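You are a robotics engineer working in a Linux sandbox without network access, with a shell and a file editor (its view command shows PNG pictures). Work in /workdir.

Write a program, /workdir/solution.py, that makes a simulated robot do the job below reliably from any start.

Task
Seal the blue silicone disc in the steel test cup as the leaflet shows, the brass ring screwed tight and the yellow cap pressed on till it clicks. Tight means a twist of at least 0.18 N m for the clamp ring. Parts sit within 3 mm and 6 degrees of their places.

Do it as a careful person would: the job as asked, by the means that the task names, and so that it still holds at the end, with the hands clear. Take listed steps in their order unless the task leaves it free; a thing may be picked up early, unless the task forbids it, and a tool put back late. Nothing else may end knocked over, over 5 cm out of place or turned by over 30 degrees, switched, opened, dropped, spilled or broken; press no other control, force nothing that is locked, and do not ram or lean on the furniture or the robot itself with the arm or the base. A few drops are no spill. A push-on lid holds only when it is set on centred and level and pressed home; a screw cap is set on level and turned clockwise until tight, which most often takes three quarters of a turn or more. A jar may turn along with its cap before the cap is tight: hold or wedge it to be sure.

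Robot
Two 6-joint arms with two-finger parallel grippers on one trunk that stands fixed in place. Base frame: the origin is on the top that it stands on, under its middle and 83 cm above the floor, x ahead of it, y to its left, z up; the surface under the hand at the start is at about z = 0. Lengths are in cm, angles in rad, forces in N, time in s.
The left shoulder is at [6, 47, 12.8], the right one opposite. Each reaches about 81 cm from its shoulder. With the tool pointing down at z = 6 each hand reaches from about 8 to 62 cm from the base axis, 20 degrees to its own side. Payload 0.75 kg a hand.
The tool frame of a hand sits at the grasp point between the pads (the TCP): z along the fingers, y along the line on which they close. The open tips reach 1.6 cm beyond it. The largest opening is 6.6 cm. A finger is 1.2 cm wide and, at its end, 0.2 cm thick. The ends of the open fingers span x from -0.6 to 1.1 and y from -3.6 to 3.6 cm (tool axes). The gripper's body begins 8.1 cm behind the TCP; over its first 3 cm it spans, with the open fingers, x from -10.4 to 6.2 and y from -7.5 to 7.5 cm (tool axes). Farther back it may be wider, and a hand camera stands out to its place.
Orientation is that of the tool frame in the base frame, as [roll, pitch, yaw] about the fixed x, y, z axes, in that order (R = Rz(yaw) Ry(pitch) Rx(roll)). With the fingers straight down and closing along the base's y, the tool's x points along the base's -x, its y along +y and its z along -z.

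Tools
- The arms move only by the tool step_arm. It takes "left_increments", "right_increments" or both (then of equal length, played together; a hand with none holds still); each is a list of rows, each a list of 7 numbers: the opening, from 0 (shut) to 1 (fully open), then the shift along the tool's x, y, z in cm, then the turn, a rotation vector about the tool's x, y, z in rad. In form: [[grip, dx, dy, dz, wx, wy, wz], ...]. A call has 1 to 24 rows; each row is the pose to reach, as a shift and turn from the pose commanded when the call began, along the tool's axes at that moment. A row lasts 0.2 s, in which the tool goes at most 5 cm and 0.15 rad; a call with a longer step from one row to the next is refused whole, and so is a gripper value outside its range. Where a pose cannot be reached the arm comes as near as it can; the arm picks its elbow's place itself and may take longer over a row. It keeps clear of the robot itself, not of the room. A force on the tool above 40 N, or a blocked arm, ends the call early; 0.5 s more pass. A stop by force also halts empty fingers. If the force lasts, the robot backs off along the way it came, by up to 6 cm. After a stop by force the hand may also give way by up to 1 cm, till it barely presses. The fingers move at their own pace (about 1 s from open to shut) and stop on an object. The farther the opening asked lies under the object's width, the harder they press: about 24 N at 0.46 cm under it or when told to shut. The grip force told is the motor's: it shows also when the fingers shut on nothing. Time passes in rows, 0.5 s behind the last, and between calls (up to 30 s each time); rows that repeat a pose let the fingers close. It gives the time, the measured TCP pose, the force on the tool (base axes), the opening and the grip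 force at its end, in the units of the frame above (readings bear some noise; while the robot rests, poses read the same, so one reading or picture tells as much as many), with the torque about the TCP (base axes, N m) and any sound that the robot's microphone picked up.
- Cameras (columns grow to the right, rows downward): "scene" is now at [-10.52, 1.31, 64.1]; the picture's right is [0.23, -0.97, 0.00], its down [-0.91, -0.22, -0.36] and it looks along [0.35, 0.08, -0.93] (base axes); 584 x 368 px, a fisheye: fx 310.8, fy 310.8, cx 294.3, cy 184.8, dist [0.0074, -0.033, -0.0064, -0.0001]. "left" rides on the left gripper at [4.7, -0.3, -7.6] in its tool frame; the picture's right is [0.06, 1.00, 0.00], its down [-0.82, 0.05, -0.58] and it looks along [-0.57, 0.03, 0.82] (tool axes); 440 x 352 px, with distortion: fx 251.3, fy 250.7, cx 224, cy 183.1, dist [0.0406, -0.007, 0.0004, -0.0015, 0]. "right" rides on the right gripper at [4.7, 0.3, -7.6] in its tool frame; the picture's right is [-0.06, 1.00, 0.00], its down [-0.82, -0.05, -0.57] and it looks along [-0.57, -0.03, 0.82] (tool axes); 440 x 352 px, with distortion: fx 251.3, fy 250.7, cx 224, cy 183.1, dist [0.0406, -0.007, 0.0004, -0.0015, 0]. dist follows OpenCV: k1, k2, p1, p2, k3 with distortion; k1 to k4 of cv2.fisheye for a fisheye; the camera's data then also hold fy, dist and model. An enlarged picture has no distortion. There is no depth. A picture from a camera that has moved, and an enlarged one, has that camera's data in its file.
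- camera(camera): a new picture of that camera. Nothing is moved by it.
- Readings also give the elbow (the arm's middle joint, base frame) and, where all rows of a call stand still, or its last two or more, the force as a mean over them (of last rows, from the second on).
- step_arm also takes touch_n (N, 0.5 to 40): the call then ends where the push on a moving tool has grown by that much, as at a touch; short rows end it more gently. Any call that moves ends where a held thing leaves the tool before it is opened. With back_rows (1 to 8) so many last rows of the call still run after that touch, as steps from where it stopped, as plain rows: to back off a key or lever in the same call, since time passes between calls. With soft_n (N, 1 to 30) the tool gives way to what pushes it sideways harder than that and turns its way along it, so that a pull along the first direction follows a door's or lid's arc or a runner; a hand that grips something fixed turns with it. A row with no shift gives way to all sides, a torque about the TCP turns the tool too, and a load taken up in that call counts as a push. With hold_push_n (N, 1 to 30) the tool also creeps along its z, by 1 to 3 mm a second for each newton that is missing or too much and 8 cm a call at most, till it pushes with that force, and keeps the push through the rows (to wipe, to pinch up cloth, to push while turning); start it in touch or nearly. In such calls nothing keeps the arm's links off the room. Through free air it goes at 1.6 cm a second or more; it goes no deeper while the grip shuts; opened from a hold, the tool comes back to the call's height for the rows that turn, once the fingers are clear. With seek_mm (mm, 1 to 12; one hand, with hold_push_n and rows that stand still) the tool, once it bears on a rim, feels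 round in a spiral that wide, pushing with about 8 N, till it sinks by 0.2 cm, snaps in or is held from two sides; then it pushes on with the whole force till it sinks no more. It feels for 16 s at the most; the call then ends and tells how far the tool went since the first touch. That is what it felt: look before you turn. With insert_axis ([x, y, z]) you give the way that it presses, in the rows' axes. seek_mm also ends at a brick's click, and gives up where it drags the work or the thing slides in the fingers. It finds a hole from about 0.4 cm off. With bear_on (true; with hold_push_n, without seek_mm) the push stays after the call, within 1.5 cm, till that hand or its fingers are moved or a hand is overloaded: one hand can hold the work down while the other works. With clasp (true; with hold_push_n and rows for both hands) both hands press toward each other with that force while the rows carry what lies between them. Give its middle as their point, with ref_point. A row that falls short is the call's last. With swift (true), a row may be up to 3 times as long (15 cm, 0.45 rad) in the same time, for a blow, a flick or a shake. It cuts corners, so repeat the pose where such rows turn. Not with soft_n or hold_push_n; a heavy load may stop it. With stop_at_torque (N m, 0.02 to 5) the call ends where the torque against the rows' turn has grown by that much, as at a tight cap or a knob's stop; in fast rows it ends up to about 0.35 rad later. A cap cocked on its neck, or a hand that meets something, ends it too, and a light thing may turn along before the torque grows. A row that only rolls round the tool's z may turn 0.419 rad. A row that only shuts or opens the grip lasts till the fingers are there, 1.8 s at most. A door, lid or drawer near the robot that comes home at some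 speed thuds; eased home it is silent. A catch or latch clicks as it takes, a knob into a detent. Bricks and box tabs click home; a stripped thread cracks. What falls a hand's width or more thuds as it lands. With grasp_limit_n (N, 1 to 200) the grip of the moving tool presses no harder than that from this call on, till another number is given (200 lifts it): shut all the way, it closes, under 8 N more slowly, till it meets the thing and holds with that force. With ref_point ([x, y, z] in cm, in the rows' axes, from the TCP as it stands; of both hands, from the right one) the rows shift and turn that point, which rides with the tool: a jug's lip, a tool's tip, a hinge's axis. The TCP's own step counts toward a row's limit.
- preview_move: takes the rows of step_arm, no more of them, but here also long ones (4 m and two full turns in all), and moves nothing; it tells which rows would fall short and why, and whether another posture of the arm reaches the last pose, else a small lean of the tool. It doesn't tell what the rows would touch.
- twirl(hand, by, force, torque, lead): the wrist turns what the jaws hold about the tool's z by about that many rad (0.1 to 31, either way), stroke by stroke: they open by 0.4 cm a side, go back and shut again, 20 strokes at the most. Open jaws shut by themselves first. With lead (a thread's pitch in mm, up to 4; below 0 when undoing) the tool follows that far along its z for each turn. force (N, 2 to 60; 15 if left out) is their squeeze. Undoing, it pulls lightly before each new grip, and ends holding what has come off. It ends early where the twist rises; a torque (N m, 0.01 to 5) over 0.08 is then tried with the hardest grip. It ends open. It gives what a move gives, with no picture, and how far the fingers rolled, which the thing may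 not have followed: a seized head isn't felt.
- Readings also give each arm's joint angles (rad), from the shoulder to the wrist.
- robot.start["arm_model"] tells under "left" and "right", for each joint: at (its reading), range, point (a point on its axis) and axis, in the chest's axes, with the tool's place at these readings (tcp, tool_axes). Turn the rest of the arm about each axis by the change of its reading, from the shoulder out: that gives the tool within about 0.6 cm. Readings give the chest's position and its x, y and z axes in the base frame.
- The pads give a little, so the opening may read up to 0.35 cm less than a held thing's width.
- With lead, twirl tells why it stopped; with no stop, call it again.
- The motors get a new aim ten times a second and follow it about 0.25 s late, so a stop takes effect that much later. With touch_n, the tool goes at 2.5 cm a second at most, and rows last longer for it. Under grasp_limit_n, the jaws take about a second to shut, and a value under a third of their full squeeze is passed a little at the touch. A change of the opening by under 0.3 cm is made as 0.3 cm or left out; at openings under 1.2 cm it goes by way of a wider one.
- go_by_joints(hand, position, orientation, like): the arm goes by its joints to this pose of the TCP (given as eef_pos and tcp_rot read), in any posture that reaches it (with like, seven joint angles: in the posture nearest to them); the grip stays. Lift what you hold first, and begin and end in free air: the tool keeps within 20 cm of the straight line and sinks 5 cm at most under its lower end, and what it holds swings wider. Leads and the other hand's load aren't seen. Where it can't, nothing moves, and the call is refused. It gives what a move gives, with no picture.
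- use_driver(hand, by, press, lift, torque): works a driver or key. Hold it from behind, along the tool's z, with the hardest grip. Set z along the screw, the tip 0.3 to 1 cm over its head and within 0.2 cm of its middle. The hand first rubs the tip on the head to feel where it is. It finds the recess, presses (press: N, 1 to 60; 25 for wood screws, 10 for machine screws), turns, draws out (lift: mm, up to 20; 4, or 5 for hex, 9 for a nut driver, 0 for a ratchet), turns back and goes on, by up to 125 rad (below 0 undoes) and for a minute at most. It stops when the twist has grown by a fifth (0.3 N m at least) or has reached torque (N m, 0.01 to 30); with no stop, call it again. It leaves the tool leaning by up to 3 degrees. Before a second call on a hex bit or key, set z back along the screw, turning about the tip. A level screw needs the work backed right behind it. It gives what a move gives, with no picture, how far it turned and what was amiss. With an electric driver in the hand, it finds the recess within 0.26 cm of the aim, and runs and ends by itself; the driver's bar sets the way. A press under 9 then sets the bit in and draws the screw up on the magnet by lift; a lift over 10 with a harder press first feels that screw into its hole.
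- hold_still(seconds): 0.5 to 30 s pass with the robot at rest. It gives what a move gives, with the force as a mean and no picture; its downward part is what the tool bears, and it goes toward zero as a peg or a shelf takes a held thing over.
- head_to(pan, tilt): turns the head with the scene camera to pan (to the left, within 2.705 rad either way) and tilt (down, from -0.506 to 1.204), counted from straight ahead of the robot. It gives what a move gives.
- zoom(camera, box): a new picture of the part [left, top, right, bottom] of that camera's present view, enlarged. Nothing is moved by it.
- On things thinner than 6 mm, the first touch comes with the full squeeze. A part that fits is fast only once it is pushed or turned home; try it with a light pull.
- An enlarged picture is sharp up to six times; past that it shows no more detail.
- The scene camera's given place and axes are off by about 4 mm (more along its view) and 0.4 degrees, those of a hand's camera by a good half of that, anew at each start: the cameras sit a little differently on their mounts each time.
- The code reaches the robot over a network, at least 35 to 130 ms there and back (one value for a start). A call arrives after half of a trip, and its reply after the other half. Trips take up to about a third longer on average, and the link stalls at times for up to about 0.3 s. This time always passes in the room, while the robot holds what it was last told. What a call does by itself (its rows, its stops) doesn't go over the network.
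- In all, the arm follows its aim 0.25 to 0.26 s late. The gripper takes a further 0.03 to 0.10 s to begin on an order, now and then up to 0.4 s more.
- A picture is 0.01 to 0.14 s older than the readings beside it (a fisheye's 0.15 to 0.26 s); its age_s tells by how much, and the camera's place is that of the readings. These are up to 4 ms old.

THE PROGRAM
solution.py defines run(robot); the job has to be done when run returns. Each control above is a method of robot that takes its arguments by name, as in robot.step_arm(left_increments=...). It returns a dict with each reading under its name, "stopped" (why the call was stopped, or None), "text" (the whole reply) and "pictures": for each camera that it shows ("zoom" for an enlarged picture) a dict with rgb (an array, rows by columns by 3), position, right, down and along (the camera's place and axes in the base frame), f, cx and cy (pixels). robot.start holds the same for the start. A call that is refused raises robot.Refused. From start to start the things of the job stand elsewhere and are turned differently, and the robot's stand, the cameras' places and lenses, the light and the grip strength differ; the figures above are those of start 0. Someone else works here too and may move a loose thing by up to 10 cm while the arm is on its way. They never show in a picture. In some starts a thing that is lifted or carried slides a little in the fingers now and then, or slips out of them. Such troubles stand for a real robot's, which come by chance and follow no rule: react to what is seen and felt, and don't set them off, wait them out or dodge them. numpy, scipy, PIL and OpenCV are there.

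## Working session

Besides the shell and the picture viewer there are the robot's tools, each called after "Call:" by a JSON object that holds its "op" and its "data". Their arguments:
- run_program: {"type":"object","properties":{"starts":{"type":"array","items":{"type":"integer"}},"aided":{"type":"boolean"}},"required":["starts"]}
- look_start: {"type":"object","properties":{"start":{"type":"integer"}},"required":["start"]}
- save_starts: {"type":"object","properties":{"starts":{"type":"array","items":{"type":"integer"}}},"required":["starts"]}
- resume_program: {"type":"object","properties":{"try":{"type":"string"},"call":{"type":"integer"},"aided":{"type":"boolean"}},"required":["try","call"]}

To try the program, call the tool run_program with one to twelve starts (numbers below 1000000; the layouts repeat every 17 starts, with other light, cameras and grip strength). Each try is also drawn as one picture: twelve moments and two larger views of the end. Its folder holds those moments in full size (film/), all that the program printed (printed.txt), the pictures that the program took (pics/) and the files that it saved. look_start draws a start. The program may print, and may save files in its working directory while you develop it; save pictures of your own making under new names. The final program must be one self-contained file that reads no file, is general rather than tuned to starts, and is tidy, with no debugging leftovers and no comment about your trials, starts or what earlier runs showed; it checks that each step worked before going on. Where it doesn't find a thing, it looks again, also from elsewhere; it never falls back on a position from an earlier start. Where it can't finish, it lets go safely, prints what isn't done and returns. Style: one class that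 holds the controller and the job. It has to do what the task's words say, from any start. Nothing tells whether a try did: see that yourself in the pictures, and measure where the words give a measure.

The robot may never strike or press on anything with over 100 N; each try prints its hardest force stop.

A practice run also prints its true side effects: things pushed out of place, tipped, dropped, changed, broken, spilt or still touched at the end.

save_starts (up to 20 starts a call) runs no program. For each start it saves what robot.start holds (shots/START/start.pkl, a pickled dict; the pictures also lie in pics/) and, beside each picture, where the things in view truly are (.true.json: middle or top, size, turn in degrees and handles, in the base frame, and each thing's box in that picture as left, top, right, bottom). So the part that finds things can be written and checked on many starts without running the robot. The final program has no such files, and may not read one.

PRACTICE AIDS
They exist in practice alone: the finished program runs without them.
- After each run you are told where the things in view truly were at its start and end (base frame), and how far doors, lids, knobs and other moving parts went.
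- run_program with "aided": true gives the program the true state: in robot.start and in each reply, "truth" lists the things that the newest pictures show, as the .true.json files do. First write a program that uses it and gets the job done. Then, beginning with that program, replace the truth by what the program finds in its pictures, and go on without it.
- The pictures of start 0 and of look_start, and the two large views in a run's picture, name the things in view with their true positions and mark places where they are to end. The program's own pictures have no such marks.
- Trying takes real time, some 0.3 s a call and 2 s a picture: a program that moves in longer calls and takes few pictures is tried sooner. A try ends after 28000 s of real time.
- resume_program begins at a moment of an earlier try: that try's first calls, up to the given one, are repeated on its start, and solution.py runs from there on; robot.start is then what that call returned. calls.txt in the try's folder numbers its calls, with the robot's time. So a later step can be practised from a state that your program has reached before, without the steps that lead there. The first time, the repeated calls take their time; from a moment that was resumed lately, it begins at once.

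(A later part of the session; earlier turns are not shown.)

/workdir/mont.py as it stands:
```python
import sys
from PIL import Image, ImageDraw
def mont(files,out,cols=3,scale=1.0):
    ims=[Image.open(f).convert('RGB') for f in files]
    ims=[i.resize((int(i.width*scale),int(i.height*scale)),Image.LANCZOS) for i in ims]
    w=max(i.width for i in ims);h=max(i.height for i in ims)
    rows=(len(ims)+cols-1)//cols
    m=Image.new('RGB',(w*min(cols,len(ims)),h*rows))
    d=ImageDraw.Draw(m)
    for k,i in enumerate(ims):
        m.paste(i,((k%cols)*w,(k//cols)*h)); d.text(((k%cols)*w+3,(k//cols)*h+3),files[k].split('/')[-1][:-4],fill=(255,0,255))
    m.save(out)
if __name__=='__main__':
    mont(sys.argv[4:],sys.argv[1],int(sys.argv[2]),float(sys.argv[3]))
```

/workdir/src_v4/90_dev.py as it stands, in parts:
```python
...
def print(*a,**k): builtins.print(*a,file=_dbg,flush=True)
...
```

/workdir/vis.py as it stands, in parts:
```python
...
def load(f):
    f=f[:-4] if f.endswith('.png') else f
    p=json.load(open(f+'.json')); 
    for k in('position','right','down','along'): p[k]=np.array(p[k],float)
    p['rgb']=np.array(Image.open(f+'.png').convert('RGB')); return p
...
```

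Call:
{"op": "run_program", "data": {"starts": [73,74,75,76,77,78,79,80,81,82,83,84], "aided": true}}

```text
start 73: the simulator could not run this start; take another

start 74: the program ran to its end; ended at 603 s after 398 calls; force stops 0; side effects: none; picture: runs/058_start74/film.png
truly, at the start (base frame, cm): test cup middle [21.6, -0.3, 2.2], turned 150.0 degrees; desiccant capsule middle [30.0, 21.3, 1.8], turned -77.0 degrees; flat gasket middle [22.7, 19.6, 1.7], turned -77.0 degrees; silicone disc middle [24.5, 11.9, 1.7], turned -77.0 degrees; flat gasket middle [31.8, 13.6, 1.7], turned -77.0 degrees; slip ring middle [16.7, -14.3, 2.0], turned -90.0 degrees; clamp ring middle [33.3, -25.2, 1.2], turned -86.0 degrees; dust cap middle [13.5, -26.2, 1.4], turned -4.0 degrees; parts board middle [26.5, 16.4, 0.9], turned -77.0 degrees; parts board middle [19.7, -18.3, 0.9], turned -90.0 degrees; table sign middle [54.0, 28.0, 5.5], turned -174.0 degrees; sealed pad case middle [32.2, -42.5, 1.6], turned -86.0 degrees; parts board middle [27.0, -42.5, 0.4], turned -90.0 degrees; sealed button tin middle [23.5, -42.5, 1.7], turned -97.0 degrees; leaflet middle [73.7, -2.9, 13.3], turned -97.0 degrees; wiring chart middle [65.0, 42.7, 17.6], turned 180.0 degrees
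truly, at the end (base frame, cm): test cup middle [21.4, -0.4, 2.2], turned 100.0 degrees; desiccant capsule middle [21.5, -0.2, 2.0], turned -130.0 degrees; flat gasket middle [21.4, -0.4, 3.8], turned -137.0 degrees; silicone disc middle [21.5, -0.4, 3.6], turned -126.0 degrees; flat gasket middle [21.5, -0.3, 3.4], turned -129.0 degrees; clamp ring middle [21.4, -0.4, 4.6], turned -138.0 degrees; dust cap middle [21.4, -0.4, 5.6], turned -3.0 degrees; sealed button tin middle [23.5, -42.5, 1.7], turned -97.0 degrees; parts board middle [27.0, -42.5, 0.4], turned -90.0 degrees; sealed pad case middle [32.2, -42.5, 1.6], turned -86.0 degrees; parts board middle [19.7, -18.3, 0.9], turned -90.0 degrees; parts board middle [26.5, 16.4, 0.9], turned -77.0 degrees; rubber strip middle [35.0, 60.0, 1.9], turned 180.0 degrees; parts board middle [35.0, 60.5, 0.8], turned 180.0 degrees; table sign middle [54.0, 28.0, 5.5], turned -174.0 degrees
truly, parts that move: sixth island drawer slides from 0 (shut) to 360 (open) mm: 0 at the start, 0 to 0 on the way, 0 at the end

start 75: the program ran to its end; ended at 478 s after 314 calls; force stops 0; side effects: none; picture: runs/058_start75/film.png
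truly, at the start (base frame, cm): test cup middle [24.4, -5.4, 2.2], turned -154.0 degrees; desiccant capsule middle [30.5, 18.8, 1.8], turned -114.0 degrees; flat gasket middle [23.6, 22.0, 1.7], turned -114.0 degrees; silicone disc middle [20.3, 14.7, 1.7], turned -114.0 degrees; flat gasket middle [27.1, 11.6, 1.7], turned -114.0 degrees; slip ring middle [19.8, -17.6, 2.0], turned -90.0 degrees; clamp ring middle [36.7, -20.9, 1.2], turned -99.0 degrees; dust cap middle [11.3, -30.6, 0.6], turned -172.0 degrees; parts board middle [24.7, 17.1, 0.9], turned -114.0 degrees; table sign middle [54.0, 28.0, 5.5], turned -174.0 degrees; parts board middle [22.8, -21.6, 0.9], turned -90.0 degrees; leaflet middle [65.0, -11.3, 13.3], turned -106.0 degrees; wiring chart middle [65.0, 42.7, 17.6], turned 180.0 degrees; sealed pad case middle [32.2, -42.5, 1.6], turned -86.0 degrees; sealed button tin middle [23.5, -42.5, 1.7], turned -97.0 degrees; parts board middle [27.0, -42.5, 0.4], turned -90.0 degrees
truly, at the end (base frame, cm): test cup middle [24.5, -5.7, 2.2], turned -163.0 degrees; clamp ring middle [24.5, -5.7, 4.6], turned -129.0 degrees; dust cap middle [24.5, -5.7, 5.6], turned -173.0 degrees; sealed button tin middle [23.5, -42.5, 1.7], turned -97.0 degrees; parts board middle [27.0, -42.5, 0.4], turned -90.0 degrees; sealed pad case middle [32.2, -42.5, 1.6], turned -86.0 degrees; parts board middle [22.8, -21.6, 0.9], turned -90.0 degrees; parts board middle [24.7, 17.1, 0.9], turned -114.0 degrees; rubber strip middle [35.0, 60.0, 1.9], turned 180.0 degrees; parts board middle [35.0, 60.5, 0.8], turned 180.0 degrees; table sign middle [54.0, 28.0, 5.5], turned -174.0 degrees
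truly, parts that move: sixth island drawer slides from 0 (shut) to 360 (open) mm: 0 at the start, 0 to 0 on the way, 0 at the end; seventh island drawer slides from 0 (shut) to 360 (open) mm: 0 at the start, 0 to 0 on the way, 0 at the end

start 76: the program ran to its end; ended at 475 s after 307 calls; force stops 0; side effects: none; picture: runs/058_start76/film.png
truly, at the start (base frame, cm): test cup middle [21.3, 4.2, 2.2], turned -59.0 degrees; desiccant capsule middle [28.5, 26.5, 1.8], turned -82.0 degrees; flat gasket middle [21.1, 25.4, 1.7], turned -82.0 degrees; silicone disc middle [22.2, 17.5, 1.7], turned -82.0 degrees; flat gasket middle [29.7, 18.6, 1.7], turned -82.0 degrees; slip ring middle [18.6, -16.2, 2.0], turned -113.0 degrees; clamp ring middle [40.5, -21.3, 1.2], turned 25.0 degrees; dust cap middle [25.9, -7.1, 0.6], turned 59.0 degrees; parts board middle [24.6, 21.9, 0.9], turned -82.0 degrees; parts board middle [19.9, -21.1, 0.9], turned -113.0 degrees; table sign middle [54.0, 28.0, 5.5], turned -174.0 degrees; leaflet middle [72.1, -3.0, 13.3], turned -97.0 degrees; wiring chart middle [65.0, 42.7, 17.6], turned 180.0 degrees; sealed pad case middle [32.2, -42.5, 1.6], turned -86.0 degrees; parts board middle [27.0, -42.5, 0.4], turned -90.0 degrees; sealed button tin middle [23.5, -42.5, 1.7], turned -97.0 degrees
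truly, at the end (base frame, cm): test cup middle [21.3, 4.4, 2.2], turned -82.0 degrees; desiccant capsule middle [21.3, 4.4, 2.0], turned -106.0 degrees; flat gasket middle [21.3, 4.4, 3.4], turned -105.0 degrees; clamp ring middle [21.3, 4.4, 4.6], turned -6.0 degrees; dust cap middle [21.3, 4.4, 5.6], turned 60.0 degrees; sealed button tin middle [23.5, -42.5, 1.7], turned -97.0 degrees; parts board middle [27.0, -42.5, 0.4], turned -90.0 degrees; sealed pad case middle [32.2, -42.5, 1.6], turned -86.0 degrees; parts board middle [24.6, 21.9, 0.9], turned -82.0 degrees; parts board middle [19.9, -21.1, 0.9], turned -113.0 degrees; rubber strip middle [35.0, 60.0, 1.9], turned 180.0 degrees; parts board middle [35.0, 60.5, 0.8], turned 180.0 degrees; table sign middle [54.0, 28.0, 5.5], turned -174.0 degrees
truly, parts that move: sixth island drawer slides from 0 (shut) to 360 (open) mm: 0 at the start, 0 to 0 on the way, 0 at the end

start 77: the program ran to its end; ended at 537 s after 368 calls; force stops 0; side effects: none; picture: runs/058_start77/film.png
truly, at the start (base frame, cm): test cup middle [17.8, 4.2, 2.2], turned -4.0 degrees; desiccant capsule middle [28.6, 27.6, 1.8], turned -74.0 degrees; flat gasket middle [21.4, 25.5, 1.7], turned -74.0 degrees; silicone disc middle [23.6, 17.8, 1.7], turned -74.0 degrees; flat gasket middle [30.8, 19.9, 1.7], turned -74.0 degrees; slip ring middle [22.6, -14.4, 2.0], turned -90.0 degrees; clamp ring middle [31.3, -31.3, 1.2], turned 92.0 degrees; dust cap middle [16.4, -26.5, 1.1], turned 0.0 degrees; parts board middle [25.4, 22.5, 0.9], turned -74.0 degrees; parts board middle [25.6, -18.4, 0.9], turned -90.0 degrees; table sign middle [54.0, 28.0, 5.5], turned -174.0 degrees; wiring chart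 middle [65.0, 42.7, 17.6], turned 180.0 degrees; leaflet middle [71.9, -6.6, 13.3], turned -80.0 degrees; sealed pad case middle [32.2, -42.5, 1.6], turned -86.0 degrees; parts board middle [27.0, -42.5, 0.4], turned -90.0 degrees; sealed button tin middle [23.5, -42.5, 1.7], turned -97.0 degrees
truly, at the end (base frame, cm): test cup middle [18.3, 4.5, 2.2], turned -39.0 degrees; desiccant capsule middle [18.3, 4.6, 2.0], turned -98.0 degrees; flat gasket middle [18.3, 4.5, 3.4], turned -111.0 degrees; clamp ring middle [18.3, 4.5, 4.6], turned 50.0 degrees; dust cap middle [18.3, 4.5, 5.6], turned -20.0 degrees; sealed button tin middle [23.5, -42.5, 1.7], turned -97.0 degrees; parts board middle [27.0, -42.5, 0.4], turned -90.0 degrees; sealed pad case middle [32.2, -42.5, 1.6], turned -86.0 degrees; parts board middle [25.4, 22.6, 0.9], turned -74.0 degrees; parts board middle [25.6, -18.4, 0.9], turned -90.0 degrees; rubber strip middle [35.0, 60.0, 1.9], turned 180.0 degrees; parts board middle [35.0, 60.5, 0.8], turned 180.0 degrees; table sign middle [54.0, 28.0, 5.5], turned -174.0 degrees
truly, parts that move: sixth island drawer slides from 0 (shut) to 360 (open) mm: 0 at the start, 0 to 0 on the way, 0 at the end

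start 78: the program ran to its end; ended at 695 s after 522 calls; force stops 0; side effects: none; picture: runs/058_start78/film.png
truly, at the start (base frame, cm): test cup middle [19.1, -6.9, 2.2], turned 177.0 degrees; desiccant capsule middle [30.9, 22.3, 1.8], turned -103.0 degrees; flat gasket middle [23.6, 24.0, 1.7], turned -103.0 degrees; silicone disc middle [21.8, 16.2, 1.7], turned -103.0 degrees; flat gasket middle [29.1, 14.5, 1.7], turned -103.0 degrees; slip ring middle [22.0, -16.6, 2.0], turned -100.0 degrees; clamp ring middle [34.5, -23.4, 1.6], turned 24.0 degrees; dust cap middle [17.6, 3.1, 0.6], turned -174.0 degrees; parts board middle [25.6, 19.4, 0.9], turned -103.0 degrees; parts board middle [24.3, -21.1, 0.9], turned -100.0 degrees; table sign middle [54.0, 28.0, 5.5], turned -174.0 degrees; sealed pad case middle [32.2, -42.5, 1.6], turned -86.0 degrees; sealed button tin middle [23.5, -42.5, 1.7], turned -97.0 degrees; parts board middle [27.0, -42.5, 0.4], turned -90.0 degrees; leaflet middle [73.6, -2.6, 13.3], turned -79.0 degrees; wiring chart middle [65.0, 42.7, 17.6], turned 180.0 degrees
truly, at the end (base frame, cm): test cup middle [19.1, -6.9, 2.2], turned 177.0 degrees; desiccant capsule middle [19.2, -6.9, 3.5], turned -96.0 degrees; flat gasket middle [23.6, 24.0, 1.7], turned -103.0 degrees; silicone disc middle [21.8, 16.2, 1.7], turned -103.0 degrees; flat gasket middle [29.1, 14.5, 1.7], turned -103.0 degrees; slip ring middle [22.0, -16.6, 2.0], turned -100.0 degrees; clamp ring middle [34.5, -23.4, 1.6], turned 24.0 degrees; dust cap middle [17.6, 3.1, 0.6], turned -174.0 degrees; sealed button tin middle [23.5, -42.5, 1.7], turned -97.0 degrees; parts board middle [27.0, -42.5, 0.4], turned -90.0 degrees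; sealed pad case middle [32.2, -42.5, 1.6], turned -86.0 degrees; parts board middle [24.3, -21.1, 0.9], turned -100.0 degrees; parts board middle [25.6, 19.4, 0.9], turned -103.0 degrees; rubber strip middle [35.0, 60.0, 1.9], turned 180.0 degrees; parts board middle [35.0, 60.5, 0.8], turned 180.0 degrees; table sign middle [54.0, 28.0, 5.5], turned -174.0 degrees
truly, parts that move: sixth island drawer slides from 0 (shut) to 360 (open) mm: 0 at the start, 0 to 0 on the way, 0 at the end

start 79: the program ran to its end; ended at 578 s after 384 calls; force stops 0; side effects: none; picture: runs/058_start79/film.png
truly, at the start (base frame, cm): test cup middle [9.7, 1.7, 2.2], turned 92.0 degrees; desiccant capsule middle [30.8, 11.6, 1.8], turned -109.0 degrees; flat gasket middle [23.7, 14.0, 1.7], turned -109.0 degrees; silicone disc middle [21.1, 6.5, 1.7], turned -109.0 degrees; flat gasket middle [28.2, 4.0, 1.7], turned -109.0 degrees; slip ring middle [21.9, -15.9, 2.0], turned -81.0 degrees; clamp ring middle [36.4, -24.4, 1.6], turned -46.0 degrees; dust cap middle [24.8, -27.2, 1.4], turned -176.0 degrees; parts board middle [25.4, -19.4, 0.9], turned -81.0 degrees; parts board middle [25.2, 9.3, 0.9], turned -109.0 degrees; sealed pad case middle [32.2, -42.5, 1.6], turned -86.0 degrees; parts board middle [27.0, -42.5, 0.4], turned -90.0 degrees; sealed button tin middle [23.5, -42.5, 1.7], turned -97.0 degrees; leaflet middle [69.3, -10.8, 13.3], turned -107.0 degrees; table sign middle [54.0, 28.0, 5.5], turned -174.0 degrees
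truly, at the end (base frame, cm): test cup middle [18.2, -5.1, 2.2], turned 114.0 degrees; desiccant capsule middle [18.2, -5.2, 2.0], turned -118.0 degrees; flat gasket middle [18.2, -5.1, 3.8], turned -118.0 degrees; silicone disc middle [18.2, -5.1, 3.6], turned -118.0 degrees; flat gasket middle [18.2, -5.1, 3.4], turned -118.0 degrees; slip ring middle [18.2, -5.1, 4.2], turned -90.0 degrees; clamp ring middle [18.2, -5.1, 4.6], turned -71.0 degrees; dust cap middle [18.2, -5.1, 5.6], turned -177.0 degrees; sealed button tin middle [23.5, -42.5, 1.7], turned -97.0 degrees; parts board middle [27.0, -42.5, 0.4], turned -90.0 degrees; sealed pad case middle [32.2, -42.5, 1.6], turned -86.0 degrees; parts board middle [25.4, -19.4, 0.9], turned -81.0 degrees; parts board middle [25.2, 9.3, 0.9], turned -109.0 degrees; rubber strip middle [35.0, 60.0, 1.9], turned 180.0 degrees; parts board middle [35.0, 60.5, 0.8], turned 180.0 degrees; table sign middle [54.0, 28.0, 5.5], turned -174.0 degrees
truly, parts that move: sixth island drawer slides from 0 (shut) to 360 (open) mm: 0 at the start, 0 to 0 on the way, 0 at the end

start 80: the program ran to its end; ended at 952 s after 604 calls; force stops 0; side effects: none; picture: runs/058_start80/film.png
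truly, at the start (base frame, cm): test cup middle [26.6, -2.7, 2.2], turned -9.0 degrees; desiccant capsule middle [30.9, 19.7, 1.8], turned -89.0 degrees; flat gasket middle [23.4, 19.7, 1.7], turned -89.0 degrees; silicone disc middle [23.4, 11.7, 1.7], turned -89.0 degrees; flat gasket middle [30.9, 11.7, 1.7], turned -89.0 degrees; slip ring middle [18.1, -16.6, 2.0], turned -106.0 degrees; clamp ring middle [27.9, -27.3, 1.8], turned -119.0 degrees; dust cap middle [18.7, -3.8, 0.6], turned -39.0 degrees; parts board middle [26.4, 15.7, 0.9], turned -89.0 degrees; parts board middle [19.9, -21.3, 0.9], turned -106.0 degrees; table sign middle [54.0, 28.0, 5.5], turned -174.0 degrees; sealed pad case middle [32.2, -42.5, 1.6], turned -86.0 degrees; parts board middle [27.0, -42.5, 0.4], turned -90.0 degrees; sealed button tin middle [23.5, -42.5, 1.7], turned -97.0 degrees; leaflet middle [70.4, -1.5, 13.3], turned -92.0 degrees; wiring chart middle [65.0, 42.7, 17.6], turned 180.0 degrees
truly, at the end (base frame, cm): test cup middle [26.6, -2.7, 2.2], turned -34.0 degrees; desiccant capsule middle [26.6, -2.6, 2.0], turned -117.0 degrees; flat gasket middle [26.6, -2.7, 3.4], turned -111.0 degrees; flat gasket middle [26.6, -2.7, 3.8], turned -170.0 degrees; clamp ring middle [26.6, -2.7, 4.6], turned -129.0 degrees; dust cap middle [26.6, -2.7, 5.6], turned -36.0 degrees; sealed button tin middle [23.5, -42.5, 1.7], turned -97.0 degrees; parts board middle [27.0, -42.5, 0.4], turned -90.0 degrees; sealed pad case middle [32.2, -42.5, 1.6], turned -86.0 degrees; parts board middle [19.9, -21.3, 0.9], turned -106.0 degrees; parts board middle [26.2, 16.0, 0.9], turned -90.0 degrees; rubber strip middle [35.0, 60.0, 1.9], turned 180.0 degrees; parts board middle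 [35.0, 60.5, 0.8], turned 180.0 degrees; table sign middle [54.0, 28.0, 5.5], turned -174.0 degrees
truly, parts that move: sixth island drawer slides from 0 (shut) to 360 (open) mm: 0 at the start, 0 to 0 on the way, 0 at the end

start 81: the program ran to its end; ended at 1082 s after 646 calls; force stops 0; side effects: none; picture: runs/058_start81/film.png
truly, at the start (base frame, cm): test cup middle [20.8, 0.0, 2.2], turned 59.0 degrees; desiccant capsule middle [31.0, 20.4, 1.8], turned -94.0 degrees; flat gasket middle [23.5, 21.0, 1.7], turned -94.0 degrees; silicone disc middle [23.0, 13.0, 1.7], turned -94.0 degrees; flat gasket middle [30.4, 12.4, 1.7], turned -94.0 degrees; slip ring middle [23.5, -14.0, 2.0], turned -95.0 degrees; clamp ring middle [28.9, -32.0, 1.2], turned -61.0 degrees; dust cap middle [9.1, -29.7, 0.6], turned -138.0 degrees; parts board middle [26.1, -18.3, 0.9], turned -95.0 degrees; parts board middle [26.2, 16.7, 0.9], turned -94.0 degrees; table sign middle [54.0, 28.0, 5.5], turned -174.0 degrees; sealed pad case middle [32.2, -42.5, 1.6], turned -86.0 degrees; parts board middle [27.0, -42.5, 0.4], turned -90.0 degrees; sealed button tin middle [23.5, -42.5, 1.7], turned -97.0 degrees; leaflet middle [70.4, -8.0, 13.3], turned -103.0 degrees; wiring chart middle [65.0, 42.7, 17.6], turned 180.0 degrees
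truly, at the end (base frame, cm): test cup middle [20.0, -1.2, 2.2], turned 59.0 degrees; desiccant capsule middle [20.0, -1.3, 2.0], turned -97.0 degrees; flat gasket middle [24.7, -0.6, 1.1], turned -68.0 degrees; silicone disc middle [24.9, -1.8, 2.1], turned -59.0 degrees; flat gasket middle [19.9, -1.2, 3.4], turned -99.0 degrees; slip ring middle [20.6, -1.1, 4.6], turned -68.0 degrees; clamp ring middle [28.9, -32.0, 1.2], turned -61.0 degrees; dust cap middle [9.1, -29.7, 0.6], turned -138.0 degrees; sealed button tin middle [23.5, -42.5, 1.7], turned -97.0 degrees; parts board middle [27.0, -42.5, 0.4], turned -90.0 degrees; sealed pad case middle [32.2, -42.5, 1.6], turned -86.0 degrees; parts board middle [26.1, -18.3, 0.9], turned -95.0 degrees; parts board middle [26.3, 16.7, 0.9], turned -94.0 degrees; rubber strip middle [35.0, 60.0, 1.9], turned 180.0 degrees; parts board middle [35.0, 60.5, 0.8], turned 180.0 degrees; table sign middle [54.0, 28.0, 5.5], turned -174.0 degrees
truly, parts that move: sixth island drawer slides from 0 (shut) to 360 (open) mm: 0 at the start, 0 to 0 on the way, 0 at the end

start 82: the program ran to its end; ended at 822 s after 514 calls; force stops 0; side effects: none; picture: runs/058_start82/film.png
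truly, at the start (base frame, cm): test cup middle [9.0, 6.2, 2.2], turned 96.0 degrees; desiccant capsule middle [27.3, 28.1, 1.8], turned -76.0 degrees; flat gasket middle [20.0, 26.2, 1.7], turned -76.0 degrees; silicone disc middle [21.9, 18.5, 1.7], turned -76.0 degrees; flat gasket middle [29.2, 20.3, 1.7], turned -76.0 degrees; slip ring middle [18.8, -15.4, 2.0], turned -79.0 degrees; clamp ring middle [32.5, -19.9, 1.8], turned 58.0 degrees; dust cap middle [21.8, -4.4, 0.6], turned -175.0 degrees; sealed pad case middle [32.2, -42.5, 1.6], turned -86.0 degrees; parts board middle [27.0, -42.5, 0.4], turned -90.0 degrees; sealed button tin middle [23.5, -42.5, 1.7], turned -97.0 degrees; table sign middle [54.0, 28.0, 5.5], turned -174.0 degrees; rubber strip middle [35.0, 60.0, 1.9], turned -180.0 degrees; wiring chart middle [65.0, 42.8, 17.6], turned -180.0 degrees; parts board middle [23.9, 23.1, 0.9], turned -76.0 degrees; parts board middle [35.0, 60.5, 0.8], turned -180.0 degrees
truly, at the end (base frame, cm): test cup middle [30.7, -0.3, 2.2], turned 72.0 degrees; flat gasket middle [30.7, -0.3, 3.8], turned -72.0 degrees; clamp ring middle [30.7, -0.3, 4.6], turned 9.0 degrees; dust cap middle [30.7, -0.3, 5.6], turned -175.0 degrees; sealed button tin middle [23.5, -42.5, 1.7], turned -97.0 degrees; parts board middle [27.0, -42.5, 0.4], turned -90.0 degrees; sealed pad case middle [32.2, -42.5, 1.6], turned -86.0 degrees; parts board middle [23.9, 23.1, 0.9], turned -76.0 degrees; parts board middle [22.5, -18.7, 0.9], turned -79.0 degrees; rubber strip middle [35.0, 60.0, 1.9], turned -180.0 degrees; parts board middle [35.0, 60.5, 0.8], turned -180.0 degrees; table sign middle [54.0, 28.0, 5.5], turned -174.0 degrees

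start 83: the program ran to its end; ended at 536 s after 372 calls; force stops 0; side effects: none; picture: runs/058_start83/film.png
truly, at the start (base frame, cm): test cup middle [14.2, 6.0, 2.2], turned -95.0 degrees; desiccant capsule middle [29.1, 24.7, 1.8], turned -95.0 degrees; flat gasket middle [21.6, 25.3, 1.7], turned -95.0 degrees; silicone disc middle [20.9, 17.4, 1.7], turned -95.0 degrees; flat gasket middle [28.3, 16.7, 1.7], turned -95.0 degrees; slip ring middle [19.4, -14.6, 2.0], turned -84.0 degrees; clamp ring middle [39.8, -26.2, 1.2], turned 115.0 degrees; dust cap middle [8.4, -22.5, 0.6], turned 176.0 degrees; parts board middle [24.2, 21.1, 0.9], turned -95.0 degrees; table sign middle [54.0, 28.0, 5.5], turned -174.0 degrees; parts board middle [22.8, -18.3, 0.9], turned -84.0 degrees; leaflet middle [68.3, -11.6, 13.3], turned -94.0 degrees; wiring chart middle [65.0, 42.7, 17.6], turned 180.0 degrees; sealed pad case middle [32.2, -42.5, 1.6], turned -86.0 degrees; parts board middle [27.0, -42.5, 0.4], turned -90.0 degrees; sealed button tin middle [23.5, -42.5, 1.7], turned -97.0 degrees
truly, at the end (base frame, cm): test cup middle [17.3, -0.5, 2.2], turned -143.0 degrees; desiccant capsule middle [17.3, -0.5, 2.0], turned -143.0 degrees; flat gasket middle [17.2, -0.5, 3.4], turned -150.0 degrees; clamp ring middle [17.3, -0.5, 4.6], turned 48.0 degrees; dust cap middle [17.3, -0.5, 5.6], turned 178.0 degrees; sealed button tin middle [23.5, -42.5, 1.7], turned -97.0 degrees; parts board middle [27.0, -42.5, 0.4], turned -90.0 degrees; sealed pad case middle [32.2, -42.5, 1.6], turned -86.0 degrees; parts board middle [24.2, 21.1, 0.9], turned -95.0 degrees; parts board middle [22.8, -18.3, 0.9], turned -84.0 degrees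; rubber strip middle [35.0, 60.0, 1.9], turned 180.0 degrees; parts board middle [35.0, 60.5, 0.8], turned 180.0 degrees; table sign middle [54.0, 28.0, 5.5], turned -174.0 degrees
truly, parts that move: sixth island drawer slides from 0 (shut) to 360 (open) mm: 0 at the start, 0 to 0 on the way, 0 at the end

start 84: the program ran to its end; ended at 989 s after 570 calls; force stops 1, the hardest at 40 N; side effects: none; picture: runs/058_start84/film.png
truly, at the start (base frame, cm): test cup middle [25.5, -4.1, 2.2], turned -111.0 degrees; desiccant capsule middle [29.1, 22.8, 1.8], turned -104.0 degrees; flat gasket middle [21.8, 24.6, 1.7], turned -104.0 degrees; silicone disc middle [19.8, 16.9, 1.7], turned -104.0 degrees; flat gasket middle [27.1, 15.0, 1.7], turned -104.0 degrees; slip ring middle [23.9, -15.6, 2.0], turned -101.0 degrees; clamp ring middle [40.7, -24.4, 1.2], turned -131.0 degrees; dust cap middle [15.0, 0.8, 0.6], turned -89.0 degrees; parts board middle [23.7, 20.0, 0.9], turned -104.0 degrees; parts board middle [26.1, -20.1, 0.9], turned -101.0 degrees; table sign middle [54.0, 28.0, 5.5], turned -174.0 degrees; sealed button tin middle [23.5, -42.5, 1.7], turned -97.0 degrees; sealed pad case middle [32.2, -42.5, 1.6], turned -86.0 degrees; leaflet middle [68.5, -3.6, 13.3], turned -98.0 degrees; parts board middle [27.0, -42.5, 0.4], turned -90.0 degrees; wiring chart middle [65.0, 42.7, 17.6], turned 180.0 degrees
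truly, at the end (base frame, cm): test cup middle [25.4, -4.4, 2.2], turned -156.0 degrees; desiccant capsule middle [25.5, -4.3, 2.0], turned -159.0 degrees; flat gasket middle [25.4, -4.4, 3.4], turned -150.0 degrees; clamp ring middle [25.4, -4.4, 4.6], turned 179.0 degrees; dust cap middle [25.4, -4.4, 5.6], turned -89.0 degrees; sealed button tin middle [23.5, -42.5, 1.7], turned -97.0 degrees; parts board middle [27.0, -42.5, 0.4], turned -90.0 degrees; sealed pad case middle [32.2, -42.5, 1.6], turned -86.0 degrees; parts board middle [26.1, -20.0, 0.9], turned -101.0 degrees; parts board middle [23.7, 19.7, 0.9], turned -104.0 degrees; rubber strip middle [35.0, 60.0, 1.9], turned 180.0 degrees; parts board middle [35.0, 60.5, 0.8], turned 180.0 degrees; table sign middle [54.0, 28.0, 5.5], turned -174.0 degrees
truly, parts that move: sixth island drawer slides from 0 (shut) to 360 (open) mm: 0 at the start, 0 to 0 on the way, 0 at the end
```

```bash
cd /workdir; python3 res.py 058 | cut -c1-150 | awk '{k=$0; sub(/@.*/,"",k); if(k==p){n++} else {if(n)print "         x"n+1; n=0; print}; p=k}'; python3 gp.py 058 | cut -c1-420
```

```text
058_start74 caps:2.0 gask:3.4/3.8 disc:3.6 slip:4.2/4.3 clam:4.6/4.7 cap:5.6/5.7 tw [0.29 0.32] n 399
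058_start75 caps:2.0 gask:3.4/3.8 disc:3.6 slip:4.2/4.3 clam:4.6/4.7 cap:5.6/5.7 tw [0.32 0.3 ] n 315
058_start76 caps:2.0 gask:3.4/3.8 disc:3.6 slip:4.2/4.3 clam:4.6/4.7 cap:5.6/5.7 tw [0.28 0.34] n 308
058_start77 caps:2.0 gask:3.4/3.8 disc:3.6 slip:4.2/4.3 clam:4.6/4.7 cap:5.6/5.7 tw [0.26 0.3 ] n 369
058_start78 caps: tw [] n 523
      0 capsule : INSPECT False capsule False [ 0.37 -0.06 -0.01]
      0 capsule : SETBACK the capsule doesn't lie in its place @38
      0 capsule : INSPECT False capsule False [ 0.38 -0.06 -0.01]
      0 capsule : SETBACK the capsule is nowhere to be seen @82
      0 capsule : INSPECT False capsule False [ 0.37 -0.01  0.01]
      0 capsule : SETBACK the capsule is nowhere to be seen @126
      0 capsule : INSPECT False capsule False [ 0.38 -0.03 -0.02]
      0 capsule : SETBACK the capsule is nowhere to be seen @170
      0 capsule : INSPECT False capsule False [-0.5  -0.06  1.14]
      0 capsule : SETBACK the capsule is nowhere to be seen @214
      0 capsule : INSPECT False capsule False [ 0.38 -0.02 -0.01]
      0 capsule : SETBACK the capsule is nowhere to be seen @258
      0 capsule : INSPECT False capsule False [-0.37  0.03  0.87]
      0 capsule : SETBACK the capsule is nowhere to be seen @302
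      0 capsule : INSPECT False capsule False [ 0.37 -0.06 -0.01]
      0 capsule : SETBACK the capsule is nowhere to be seen @346
      0 capsule : INSPECT False capsule False [-0.36  0.03  0.84]
      0 capsule : SETBACK the capsule is nowhere to be seen @390
      0 capsule : INSPECT False capsule False [ 0.38 -0.01 -0.  ]
      0 capsule : SETBACK the capsule is nowhere to be seen @434
      0 capsule : INSPECT False capsule False [ 0.38 -0.02  0.01]
      0 capsule : SETBACK the capsule is nowhere to be seen @478
      0 capsule : INSPECT False capsule False [ 0.39 -0.02 -0.03]
      0 capsule : SETBACK the capsule is nowhere to be seen @522
      0 capsule : Not fitted: capsule, gasket, disc, gasket, slip ring, clamp ring, cap (the capsule is nowhere to be seen).
058_start79 caps:2.0 gask:3.4/3.8 disc:3.6 slip:4.2/4.3 clam:4.6/4.7 cap:5.6/5.7 tw [0.29 0.41] n 385
058_start80 caps:2.0 gask:3.4/3.8 disc:3.6 slip:4.2/4.3 clam:4.6/4.7 cap:5.6/5.7 tw [0.33 0.42] n 605
      144 disc : SETBACK the disc is not in the fingers @177
      183 gasket : SETBACK the gasket is not in the fingers @258
      183 gasket : INSPECT False gasket False [-0.05 -0.01  0.04]
      183 gasket : SETBACK the gasket is not where it was seen @270
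      183 gasket : INSPECT False gasket False [-0.05 -0.01  0.04]
      183 gasket : SETBACK the gasket is not where it was seen @286
      183 gasket : INSPECT False gasket False [-0.04 -0.    0.03]
      183 gasket : SETBACK the gasket is not where it was seen @302
      183 gasket : INSPECT False gasket False [-0.05 -0.01  0.04]
      183 gasket : SETBACK the gasket is not where it was seen @314
      183 gasket : INSPECT False gasket False [-0.05 -0.01  0.04]
      183 gasket : SETBACK the gasket is not where it was seen @330
      183 gasket : INSPECT False gasket False [-0.05 -0.    0.03]
      183 gasket : SETBACK the gasket is not where it was seen @346
      183 gasket : INSPECT False gasket False [-0.05 -0.01  0.04]
      183 gasket : SETBACK the gasket is not where it was seen @366
      183 gasket : INSPECT False gasket False [-0.05 -0.01  0.04]
058_start81 caps:2.0 gask:3.4 disc:3.6/3.7/3.8 slip: tw [] n 647
      154 slip ring : INSPECT False slip ring True [-0.08 -0.07  0.52]
      154 slip ring : INSPECT False slip ring True [-0.07 -0.07  0.54]
      154 slip ring : INSPECT False slip ring True [-0.14 -0.07  0.53]
      154 slip ring : SETBACK the slip ring doesn't lie in its place @213
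      154 slip ring : INSPECT False slip ring True [-0.14 -0.03  0.58]
         x2
      154 slip ring : INSPECT False slip ring True [-0.13 -0.03  0.59]
      154 slip ring : INSPECT False slip ring True [-0.14 -0.06  0.61]
      154 slip ring : SETBACK the slip ring doesn't lie in its place @249
      154 slip ring : INSPECT False slip ring True [-0.14 -0.08  0.63]
      154 slip ring : INSPECT False slip ring True [-0.13 -0.08  0.62]
      154 slip ring : INSPECT False slip ring True [-0.13 -0.09  0.63]
      154 slip ring : INSPECT False slip ring True [-0.15 -0.08  0.66]
      154 slip ring : SETBACK the slip ring doesn't lie in its place @288
      154 slip ring : INSPECT False slip ring False [-0.28  0.31  1.31]
      154 slip ring : SETBACK the slip ring is not in the fingers @330
      154 slip ring : SETBACK the cup is not where it was seen @334
      154 slip ring : INSPECT False slip ring False [0.49 0.13 0.5 ]
      154 slip ring : SETBACK the slip ring is not where it was seen @398
      154 slip ring : INSPECT False slip ring False [0.38 0.15 0.49]
      154 slip ring : SETBACK the slip ring is not where it was seen @446
      154 slip ring : INSPECT False slip ring True [0.37 0.15 0.47]
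      154 slip ring : INSPECT False slip ring True [0.3  0.09 0.41]
      154 slip ring : INSPECT False slip ring True [0.23 0.04 0.36]
      154 slip ring : INSPECT False slip ring False [0.48 0.17 0.44]
      154 slip ring : SETBACK the slip ring doesn't lie in its place @479
      154 slip ring : INSPECT False slip ring True [0.46 0.17 0.48]
      154 slip ring : INSPECT False slip ring True [0.47 0.17 0.46]
      154 slip ring : INSPECT False slip ring True [0.25 0.1  0.43]
      154 slip ring : INSPECT False slip ring False [0.33 0.11 0.46]
      154 slip ring : SETBACK the slip ring doesn't lie in its place @501
      154 slip ring : INSPECT False slip ring False [0.33 0.12 0.45]
      154 slip ring : SETBACK the slip ring is not where it was seen @548
      154 slip ring : INSPECT False slip ring False [0.49 0.17 0.5 ]
      154 slip ring : SETBACK the slip ring is not where it was seen @596
      154 slip ring : INSPECT False slip ring False [0.48 0.17 0.51]
      154 slip ring : SETBACK the slip ring is not where it was seen @644
      154 slip ring : Not fitted: slip ring, clamp ring, cap (the slip ring is not where it was seen).
058_start82 caps:2.0 gask:3.4/3.8 disc:3.6 slip:4.2/4.3 clam:4.6/4.7 cap:5.6/5.7 tw [0.21 0.31] n 515
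      69 gasket : SETBACK the gasket is not in the fingers @125
      69 gasket : INSPECT False gasket False [-0.55 -0.12  1.09]
      230 gasket : SETBACK the gasket is not where it was seen @233
         x6
058_start83 caps:2.0 gask:3.4/3.8 disc:3.6 slip:4.2/4.3 clam:4.6/4.7 cap:5.6/5.7 tw [0.27 0.32] n 373
058_start84 caps:2.0 gask:3.4/3.8 disc:3.6 slip:4.2/4.3 clam:4.6/4.7 cap:5.6/5.7 tw [0.26 0.4 ] n 571
      120 gasket : SETBACK the gasket is not in the fingers @145
      120 gasket : INSPECT False gasket False [-0.04 -0.    0.01]
      120 gasket : SETBACK the gasket is not where it was seen @156
      120 gasket : INSPECT False gasket False [-0.04 -0.01  0.01]
      120 gasket : SETBACK the gasket is not where it was seen @172
      120 gasket : INSPECT False gasket False [-0.05 -0.    0.05]
      120 gasket : SETBACK the gasket is not where it was seen @187
      120 gasket : INSPECT False gasket False [-0.04 -0.01  0.01]
      120 gasket : SETBACK stopped in row 3 (left hand): the force on the tool passed its limit a @209
      120 gasket : SETBACK the gasket is not in the fingers @210
      120 gasket : INSPECT False gasket False [-0.04 -0.    0.  ]
      120 gasket : SETBACK the gasket is not where it was seen @222
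      120 gasket : INSPECT False gasket False [-0.04 -0.01  0.01]
      120 gasket : SETBACK the gasket is not where it was seen @236
      120 gasket : INSPECT False gasket False [-0.04 -0.01 -0.  ]
      120 gasket : SETBACK the gasket is not where it was seen @249
      120 gasket : INSPECT False gasket False [-0.04  0.    0.01]
      120 gasket : SETBACK the gasket is not where it was seen @265
      120 gasket : INSPECT False gasket False [-0.05  0.    0.05]
      356 slip ring : SETBACK stopped in row 5 (right hand): the held thing left the tool; the comma @372
      356 slip ring : SETBACK the slip ring is not in the fingers @376
      411 clamp ring : SETBACK the clamp ring is not where it was seen @413
058/74 5x 0.47/0.67 0.43>0.27 ok0.29 | 6x 0.50/0.17 0.49>0.40 lift | 4x 0.40/0.60 0.43>0.36 ok0.38
058/75 3x 0.53/0.43 0.41>0.36 ok0.37 | 2x 0.43/0.47 0.39>0.38 ok0.39
058/76 3x 0.50/0.33 0.40>0.36 ok0.37 | 2x 0.47/0.33 0.44>0.44 ok0.46
058/77 7x 0.40/0.53 0.48>0.43 ok0.43 | 1x 0.70/0.10 0.44>-0.18 lift | 3x 0.47/0.50 0.40>0.24 ok0.26
058/78 
058/79 5x 0.73/0.40 0.48>0.40 ok0.32 | 10x 0.70/0.73 0.37>0.31 ok0.31
058/80 3x 0.43/- 0.44>0.15 lift | 15x 0.67/0.33 0.37>0.22 ok0.23 | 2x 0.47/0.13 0.46>0.37 lift | 4x 0.63/0.27 0.46>0.40 LOST
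058/81 3x 0.50/0.73 0.43>0.37 ok0.38 | 2x 0.67/0.77 0.46>0.40 ok0.41
058/82 3x 0.80/0.03 0.39>0.03 lift | 3x 0.47/0.73 0.41>0.38 LOST | 6x 0.67/0.67 0.40>0.29 ok0.30
058/83 9x 0.80/0.07 0.42>0.04 lift | 2x 0.67/0.57 0.43>0.48 ok0.50 | 2x 0.87/0.27 0.47>0.47 ok0.49
058/84 5x 0.40/0.37 0.44>0.37 ok0.37 | 1x 0.97/1.30 0.44>0.31 LOST
```

```bash
cd /workdir; d=runs/058_start78; sed -n '8,20p' $d/dbg.txt | cut -c1-135; python3 mont.py /tmp/m.png 4 0.9 $(ls $d/v0[23]*.jpg | tail -4)
```

```text
14 25s capsule OK q0.70 s1.00 tool [-0.13 -0.03  0.8 ] tilt [0.5 0.7] at [30.9  22.74  2.62] d [ 0.1   0.12 -0.  ]
17 31s capsule OK q0.86 s1.00 tool [ 0.02 -0.04 -1.05] tilt [0.7 0.7] at [30.95 22.77  2.63] d [0.05 0.03 0.01]
18  jaws 0.0 6.0 -> 2.85 7.4
20 36s capsule OK q0.84 s0.76 tool [ 0.03  0.03 -1.06] tilt [0.2 0.9] at [31.1  22.7   3.31] d [-0.    0.03  0.03]
23  feel 7.77
28 48s capsule OK q0.79 s0.77 tool [ 0.02  0.03 -1.05] tilt [0.8 0.9] at [19.33 -6.15  7.38] d [ 0.01  0.   -0.01]
28 48s cup OK q0.89 s0.66 tool [-0.09  0.14  2.17] tilt [ 0.1 -0.1] at [19.44 -6.04  4.16] d [-0.03  0.05  0.  ]
34 56s capsule OK q0.74 s0.76 tool [ 0.03  0.03 -1.07] tilt [0.9 0.6] at [19.43 -6.04  5.45] d [-0.01 -0.    0.01]
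34 56s cup OK q0.93 s0.68 tool [0.01 0.02 0.19] tilt [ 0.2 -0.1] at [19.45 -6.04  4.19] d [ 0.   -0.01  0.03]
35  jaws 3.7 200.0 -> 3.66 0.0
38 61s cup OK q0.90 s1.00 tool [0.13 0.09 2.05] tilt [-0.  -0.1] at [19.45 -6.03  4.19] d [ 0.01  0.02 -0.  ]
38 61s capsule NO q0.26 s1.00 tool [0.09 0.03 3.58] tilt [-1.5 -0.5] at [19.5  -6.09  2.66] d [ 0.05 -0.06  0.02]
38 61s capsule NO q0.36 s1.00 tool [-0.24  0.03  2.06] tilt [17.4 -3.8] at [19.83 -6.09  4.18] d [ 0.37 -0.06 -0.21]
```

View /tmp/m.png

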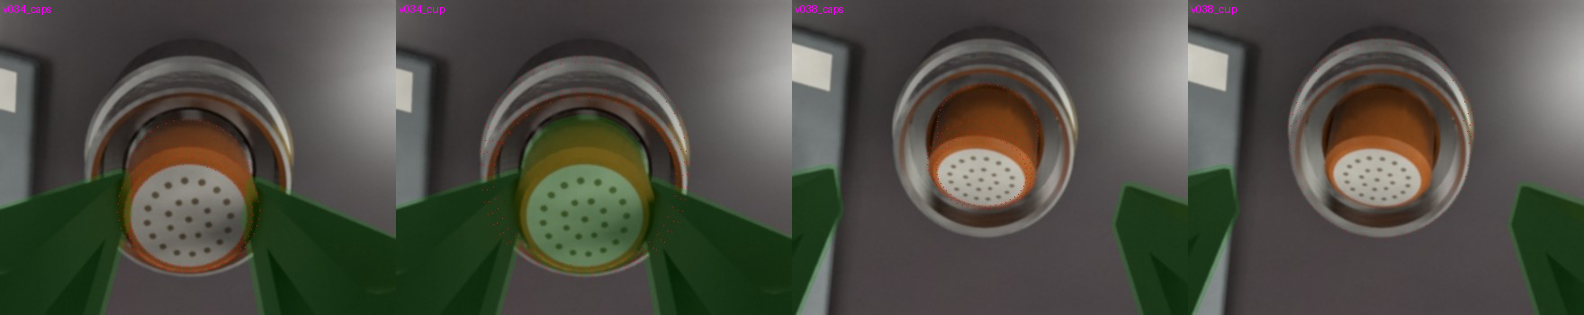

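```bash
cd /workdir; d=runs/058_start81; grep -A32 "===== slip" $d/dbg.txt | tail -20 | cut -c1-135; python3 - <<'E'
import pickle
L=pickle.load(open('/workdir/runs/058_start81/log.pkl','rb')); p=None
for e in L[100:340]:
    T=[(t['name'][-6:],t['centre'],t.get('tilt')) for t in e['r'].get('truth') or [] if t['name'] in('test cup','flat gasket','silicone disc','slip ring') and t['centre'][2]>2.1]
    if T and T!=p and e['name']=='zoom' and (e['n']<215 or e['n']>280): print(e['n'],T); p=T
E
python3 mont.py /tmp/m.png 4 0.9 $(ls $d/v1[89]*slip.jpg $d/v20*slip.jpg | head -4)
```

```text
180 245s cup OK q0.96 s0.53 tool [0.09 0.02 0.18] tilt [ 0. -0.] at [20.4  -0.04  4.45] d [-0.   -0.02  0.01]
184 250s cup OK q0.86 s1.00 tool [ 0.08 -0.04  2.16] tilt [-0.1 -0.1] at [20.4   0.    4.45] d [-0.    0.04  0.  ]
184 250s slip ring NO q0.34 s1.00 tool [ 0.12 -0.11  2.06] tilt [3.3 0.5] at [20.36 -0.06  4.55] d [-0.04 -0.07 -0.05]
184 250s slip ring OK q0.87 s1.00 tool [ 0.16 -0.11  1.64] tilt [-6.8 -4.4] at [20.32 -0.06  4.97] d [-0.08 -0.07  0.32]
INSPECT False slip ring True [-0.08 -0.07  0.52]
187  jaws 4.2 3.0 -> 4.22 0.8
191 271s cup OK q0.86 s1.00 tool [0.03 0.05 2.26] tilt [-0. -0.] at [20.32 -0.05  4.46] d [-0.07 -0.05  0.01]
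191 271s slip ring NO q0.31 s1.00 tool [ 0.04 -0.    2.07] tilt [ 0.2 -1.3] at [20.31 -0.1   4.65] d [-0.02 -0.06  0.04]
191 271s slip ring OK q0.82 s1.00 tool [ 0.1  -0.02  1.72] tilt [-6.6 -4.4] at [20.25 -0.12  5.  ] d [-0.07 -0.07  0.34]
INSPECT False slip ring True [-0.07 -0.07  0.54]
202  jaws 4.2 3.0 -> 4.22 0.1
206 303s cup OK q0.92 s1.00 tool [0.01 0.06 2.25] tilt [-0.1 -0. ] at [20.18 -0.11  4.47] d [-0.14 -0.06  0.  ]
206 303s slip ring NO q0.41 s1.00 tool [ 0.09 -0.01  2.02] tilt [-1.1  0.3] at [20.1  -0.18  4.69] d [-0.09 -0.07  0.08]
206 303s slip ring OK q0.80 s1.00 tool [ 0.15 -0.01  1.72] tilt [-7.2 -4.5] at [20.04 -0.17  4.99] d [-0.14 -0.07  0.33]
INSPECT False slip ring True [-0.14 -0.07  0.53]
212  jaws 4.2 3.0 -> 4.22 0.0
SETBACK the slip ring doesn't lie in its place @213
217 326s cup OK q0.91 s1.00 tool [ 0.18 -0.08  2.52] tilt [-0.1  0.1] at [20.11 -0.09  4.46] d [-0.07  0.02 -0.01]
217 326s slip ring NO q0.36 s1.00 tool [ 0.25 -0.08  2.4 ] tilt [ 0.2 -1.9] at [20.04 -0.09  4.58] d [-0.07  0.   -0.02]
217 326s slip ring OK q0.85 s1.00 tool [ 0.32 -0.11  1.95] tilt [-6.1 -4.1] at [19.97 -0.12  5.03] d [-0.14 -0.03  0.38]
100 [('st cup', [20.8, 0.0, 2.2], 0), ('e disc', [20.4, 0.0, 6.0], 1), ('gasket', [20.7, -0.1, 3.4], 0)]
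106 [('st cup', [20.8, 0.0, 2.2], 0), ('e disc', [20.8, 0.0, 5.0], 0), ('gasket', [20.7, -0.1, 3.4], 0)]
110 [('st cup', [20.8, 0.0, 2.2], 0), ('e disc', [20.8, 0.0, 3.6], 0), ('gasket', [20.7, -0.1, 3.4], 0)]
135 [('st cup', [20.8, 0.0, 2.2], 0), ('gasket', [23.6, 20.8, 2.3], 0), ('e disc', [20.8, 0.0, 3.6], 0), ('gasket', [20.7, -0.1, 3.4], 0)]
143 [('st cup', [20.8, 0.0, 2.2], 0), ('gasket', [20.7, -0.1, 6.1], 1), ('e disc', [20.8, 0.0, 3.6], 0), ('gasket', [20.7, -0.1, 3.4], 0)]
150 [('st cup', [20.8, 0.0, 2.2], 0), ('gasket', [20.7, 0.0, 5.0], 1), ('e disc', [20.8, 0.0, 3.6], 0), ('gasket', [20.7, -0.1, 3.4], 0)]
154 [('st cup', [20.8, 0.0, 2.2], 0), ('gasket', [20.8, -0.1, 4.0], 12), ('e disc', [20.8, -0.1, 3.7], 4), ('gasket', [20.7, -0.1, 3.4], 0)]
169 [('st cup', [20.8, 0.0, 2.2], 0), ('gasket', [20.8, -0.1, 4.0], 12), ('e disc', [20.8, -0.1, 3.7], 4), ('gasket', [20.7, -0.1, 3.4], 0), ('p ring', [23.5, -13.8, 2.5], 0)]
177 [('st cup', [20.8, 0.0, 2.2], 0), ('gasket', [20.8, -0.1, 4.0], 12), ('e disc', [20.8, -0.1, 3.7], 4), ('gasket', [20.7, -0.1, 3.4], 0), ('p ring', [20.7, -0.1, 6.0], 0)]
180 [('st cup', [20.8, 0.0, 2.2], 0), ('gasket', [20.8, -0.1, 4.0], 12), ('e disc', [20.8, -0.1, 3.7], 4), ('gasket', [20.7, -0.1, 3.4], 0), ('p ring', [20.8, -0.1, 4.9], 0)]
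184 [('st cup', [20.8, 0.0, 2.2], 0), ('gasket', [20.8, -0.1, 4.0], 12), ('e disc', [20.8, -0.1, 3.7], 4), ('gasket', [20.7, -0.1, 3.4], 0), ('p ring', [20.7, -0.1, 4.6], 8)]
191 [('st cup', [20.7, -0.1, 2.2], 0), ('gasket', [20.6, 0.0, 4.0], 12), ('e disc', [20.7, -0.1, 3.7], 4), ('gasket', [20.6, -0.1, 3.4], 0), ('p ring', [20.6, -0.1, 4.6], 8)]
206 [('st cup', [20.5, -0.1, 2.2], 0), ('gasket', [20.5, -0.1, 4.0], 12), ('e disc', [20.6, -0.1, 3.7], 4), ('gasket', [20.5, -0.2, 3.4], 0), ('p ring', [20.4, -0.2, 4.6], 8)]
292 [('st cup', [20.3, 0.0, 2.2], 0), ('gasket', [19.9, 0.2, 5.6], 46), ('e disc', [20.6, -0.1, 5.0], 42), ('gasket', [20.3, 0.0, 3.4], 0)]
315 [('st cup', [20.3, 0.0, 2.2], 0), ('gasket', [23.2, 0.8, 4.5], 92), ('e disc', [22.4, 0.2, 4.5], 180), ('gasket', [20.3, 0.0, 3.4], 0), ('p ring', [20.1, 0.3, 6.2], 67)]
321 [('st cup', [20.3, 0.0, 2.2], 0), ('gasket', [23.3, 0.9, 4.4], 98), ('e disc', [22.5, 0.3, 4.5], 174), ('gasket', [20.3, 0.0, 3.4], 0), ('p ring', [20.4, 0.1, 5.1], 82)]
330 [('st cup', [20.3, 0.0, 2.2], 0), ('gasket', [23.3, 0.9, 4.4], 99), ('e disc', [22.5, 0.3, 4.5], 173), ('gasket', [20.3, 0.0, 3.4], 0), ('p ring', [20.5, 0.0, 5.1], 83)]
334 [('st cup', [20.4, -1.2, 2.2], 0), ('gasket', [23.7, -0.2, 4.4], 94), ('e disc', [22.8, -0.7, 4.5], 180), ('gasket', [20.3, -1.1, 3.4], 0), ('p ring', [20.9, -1.1, 4.6], 40)]
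```

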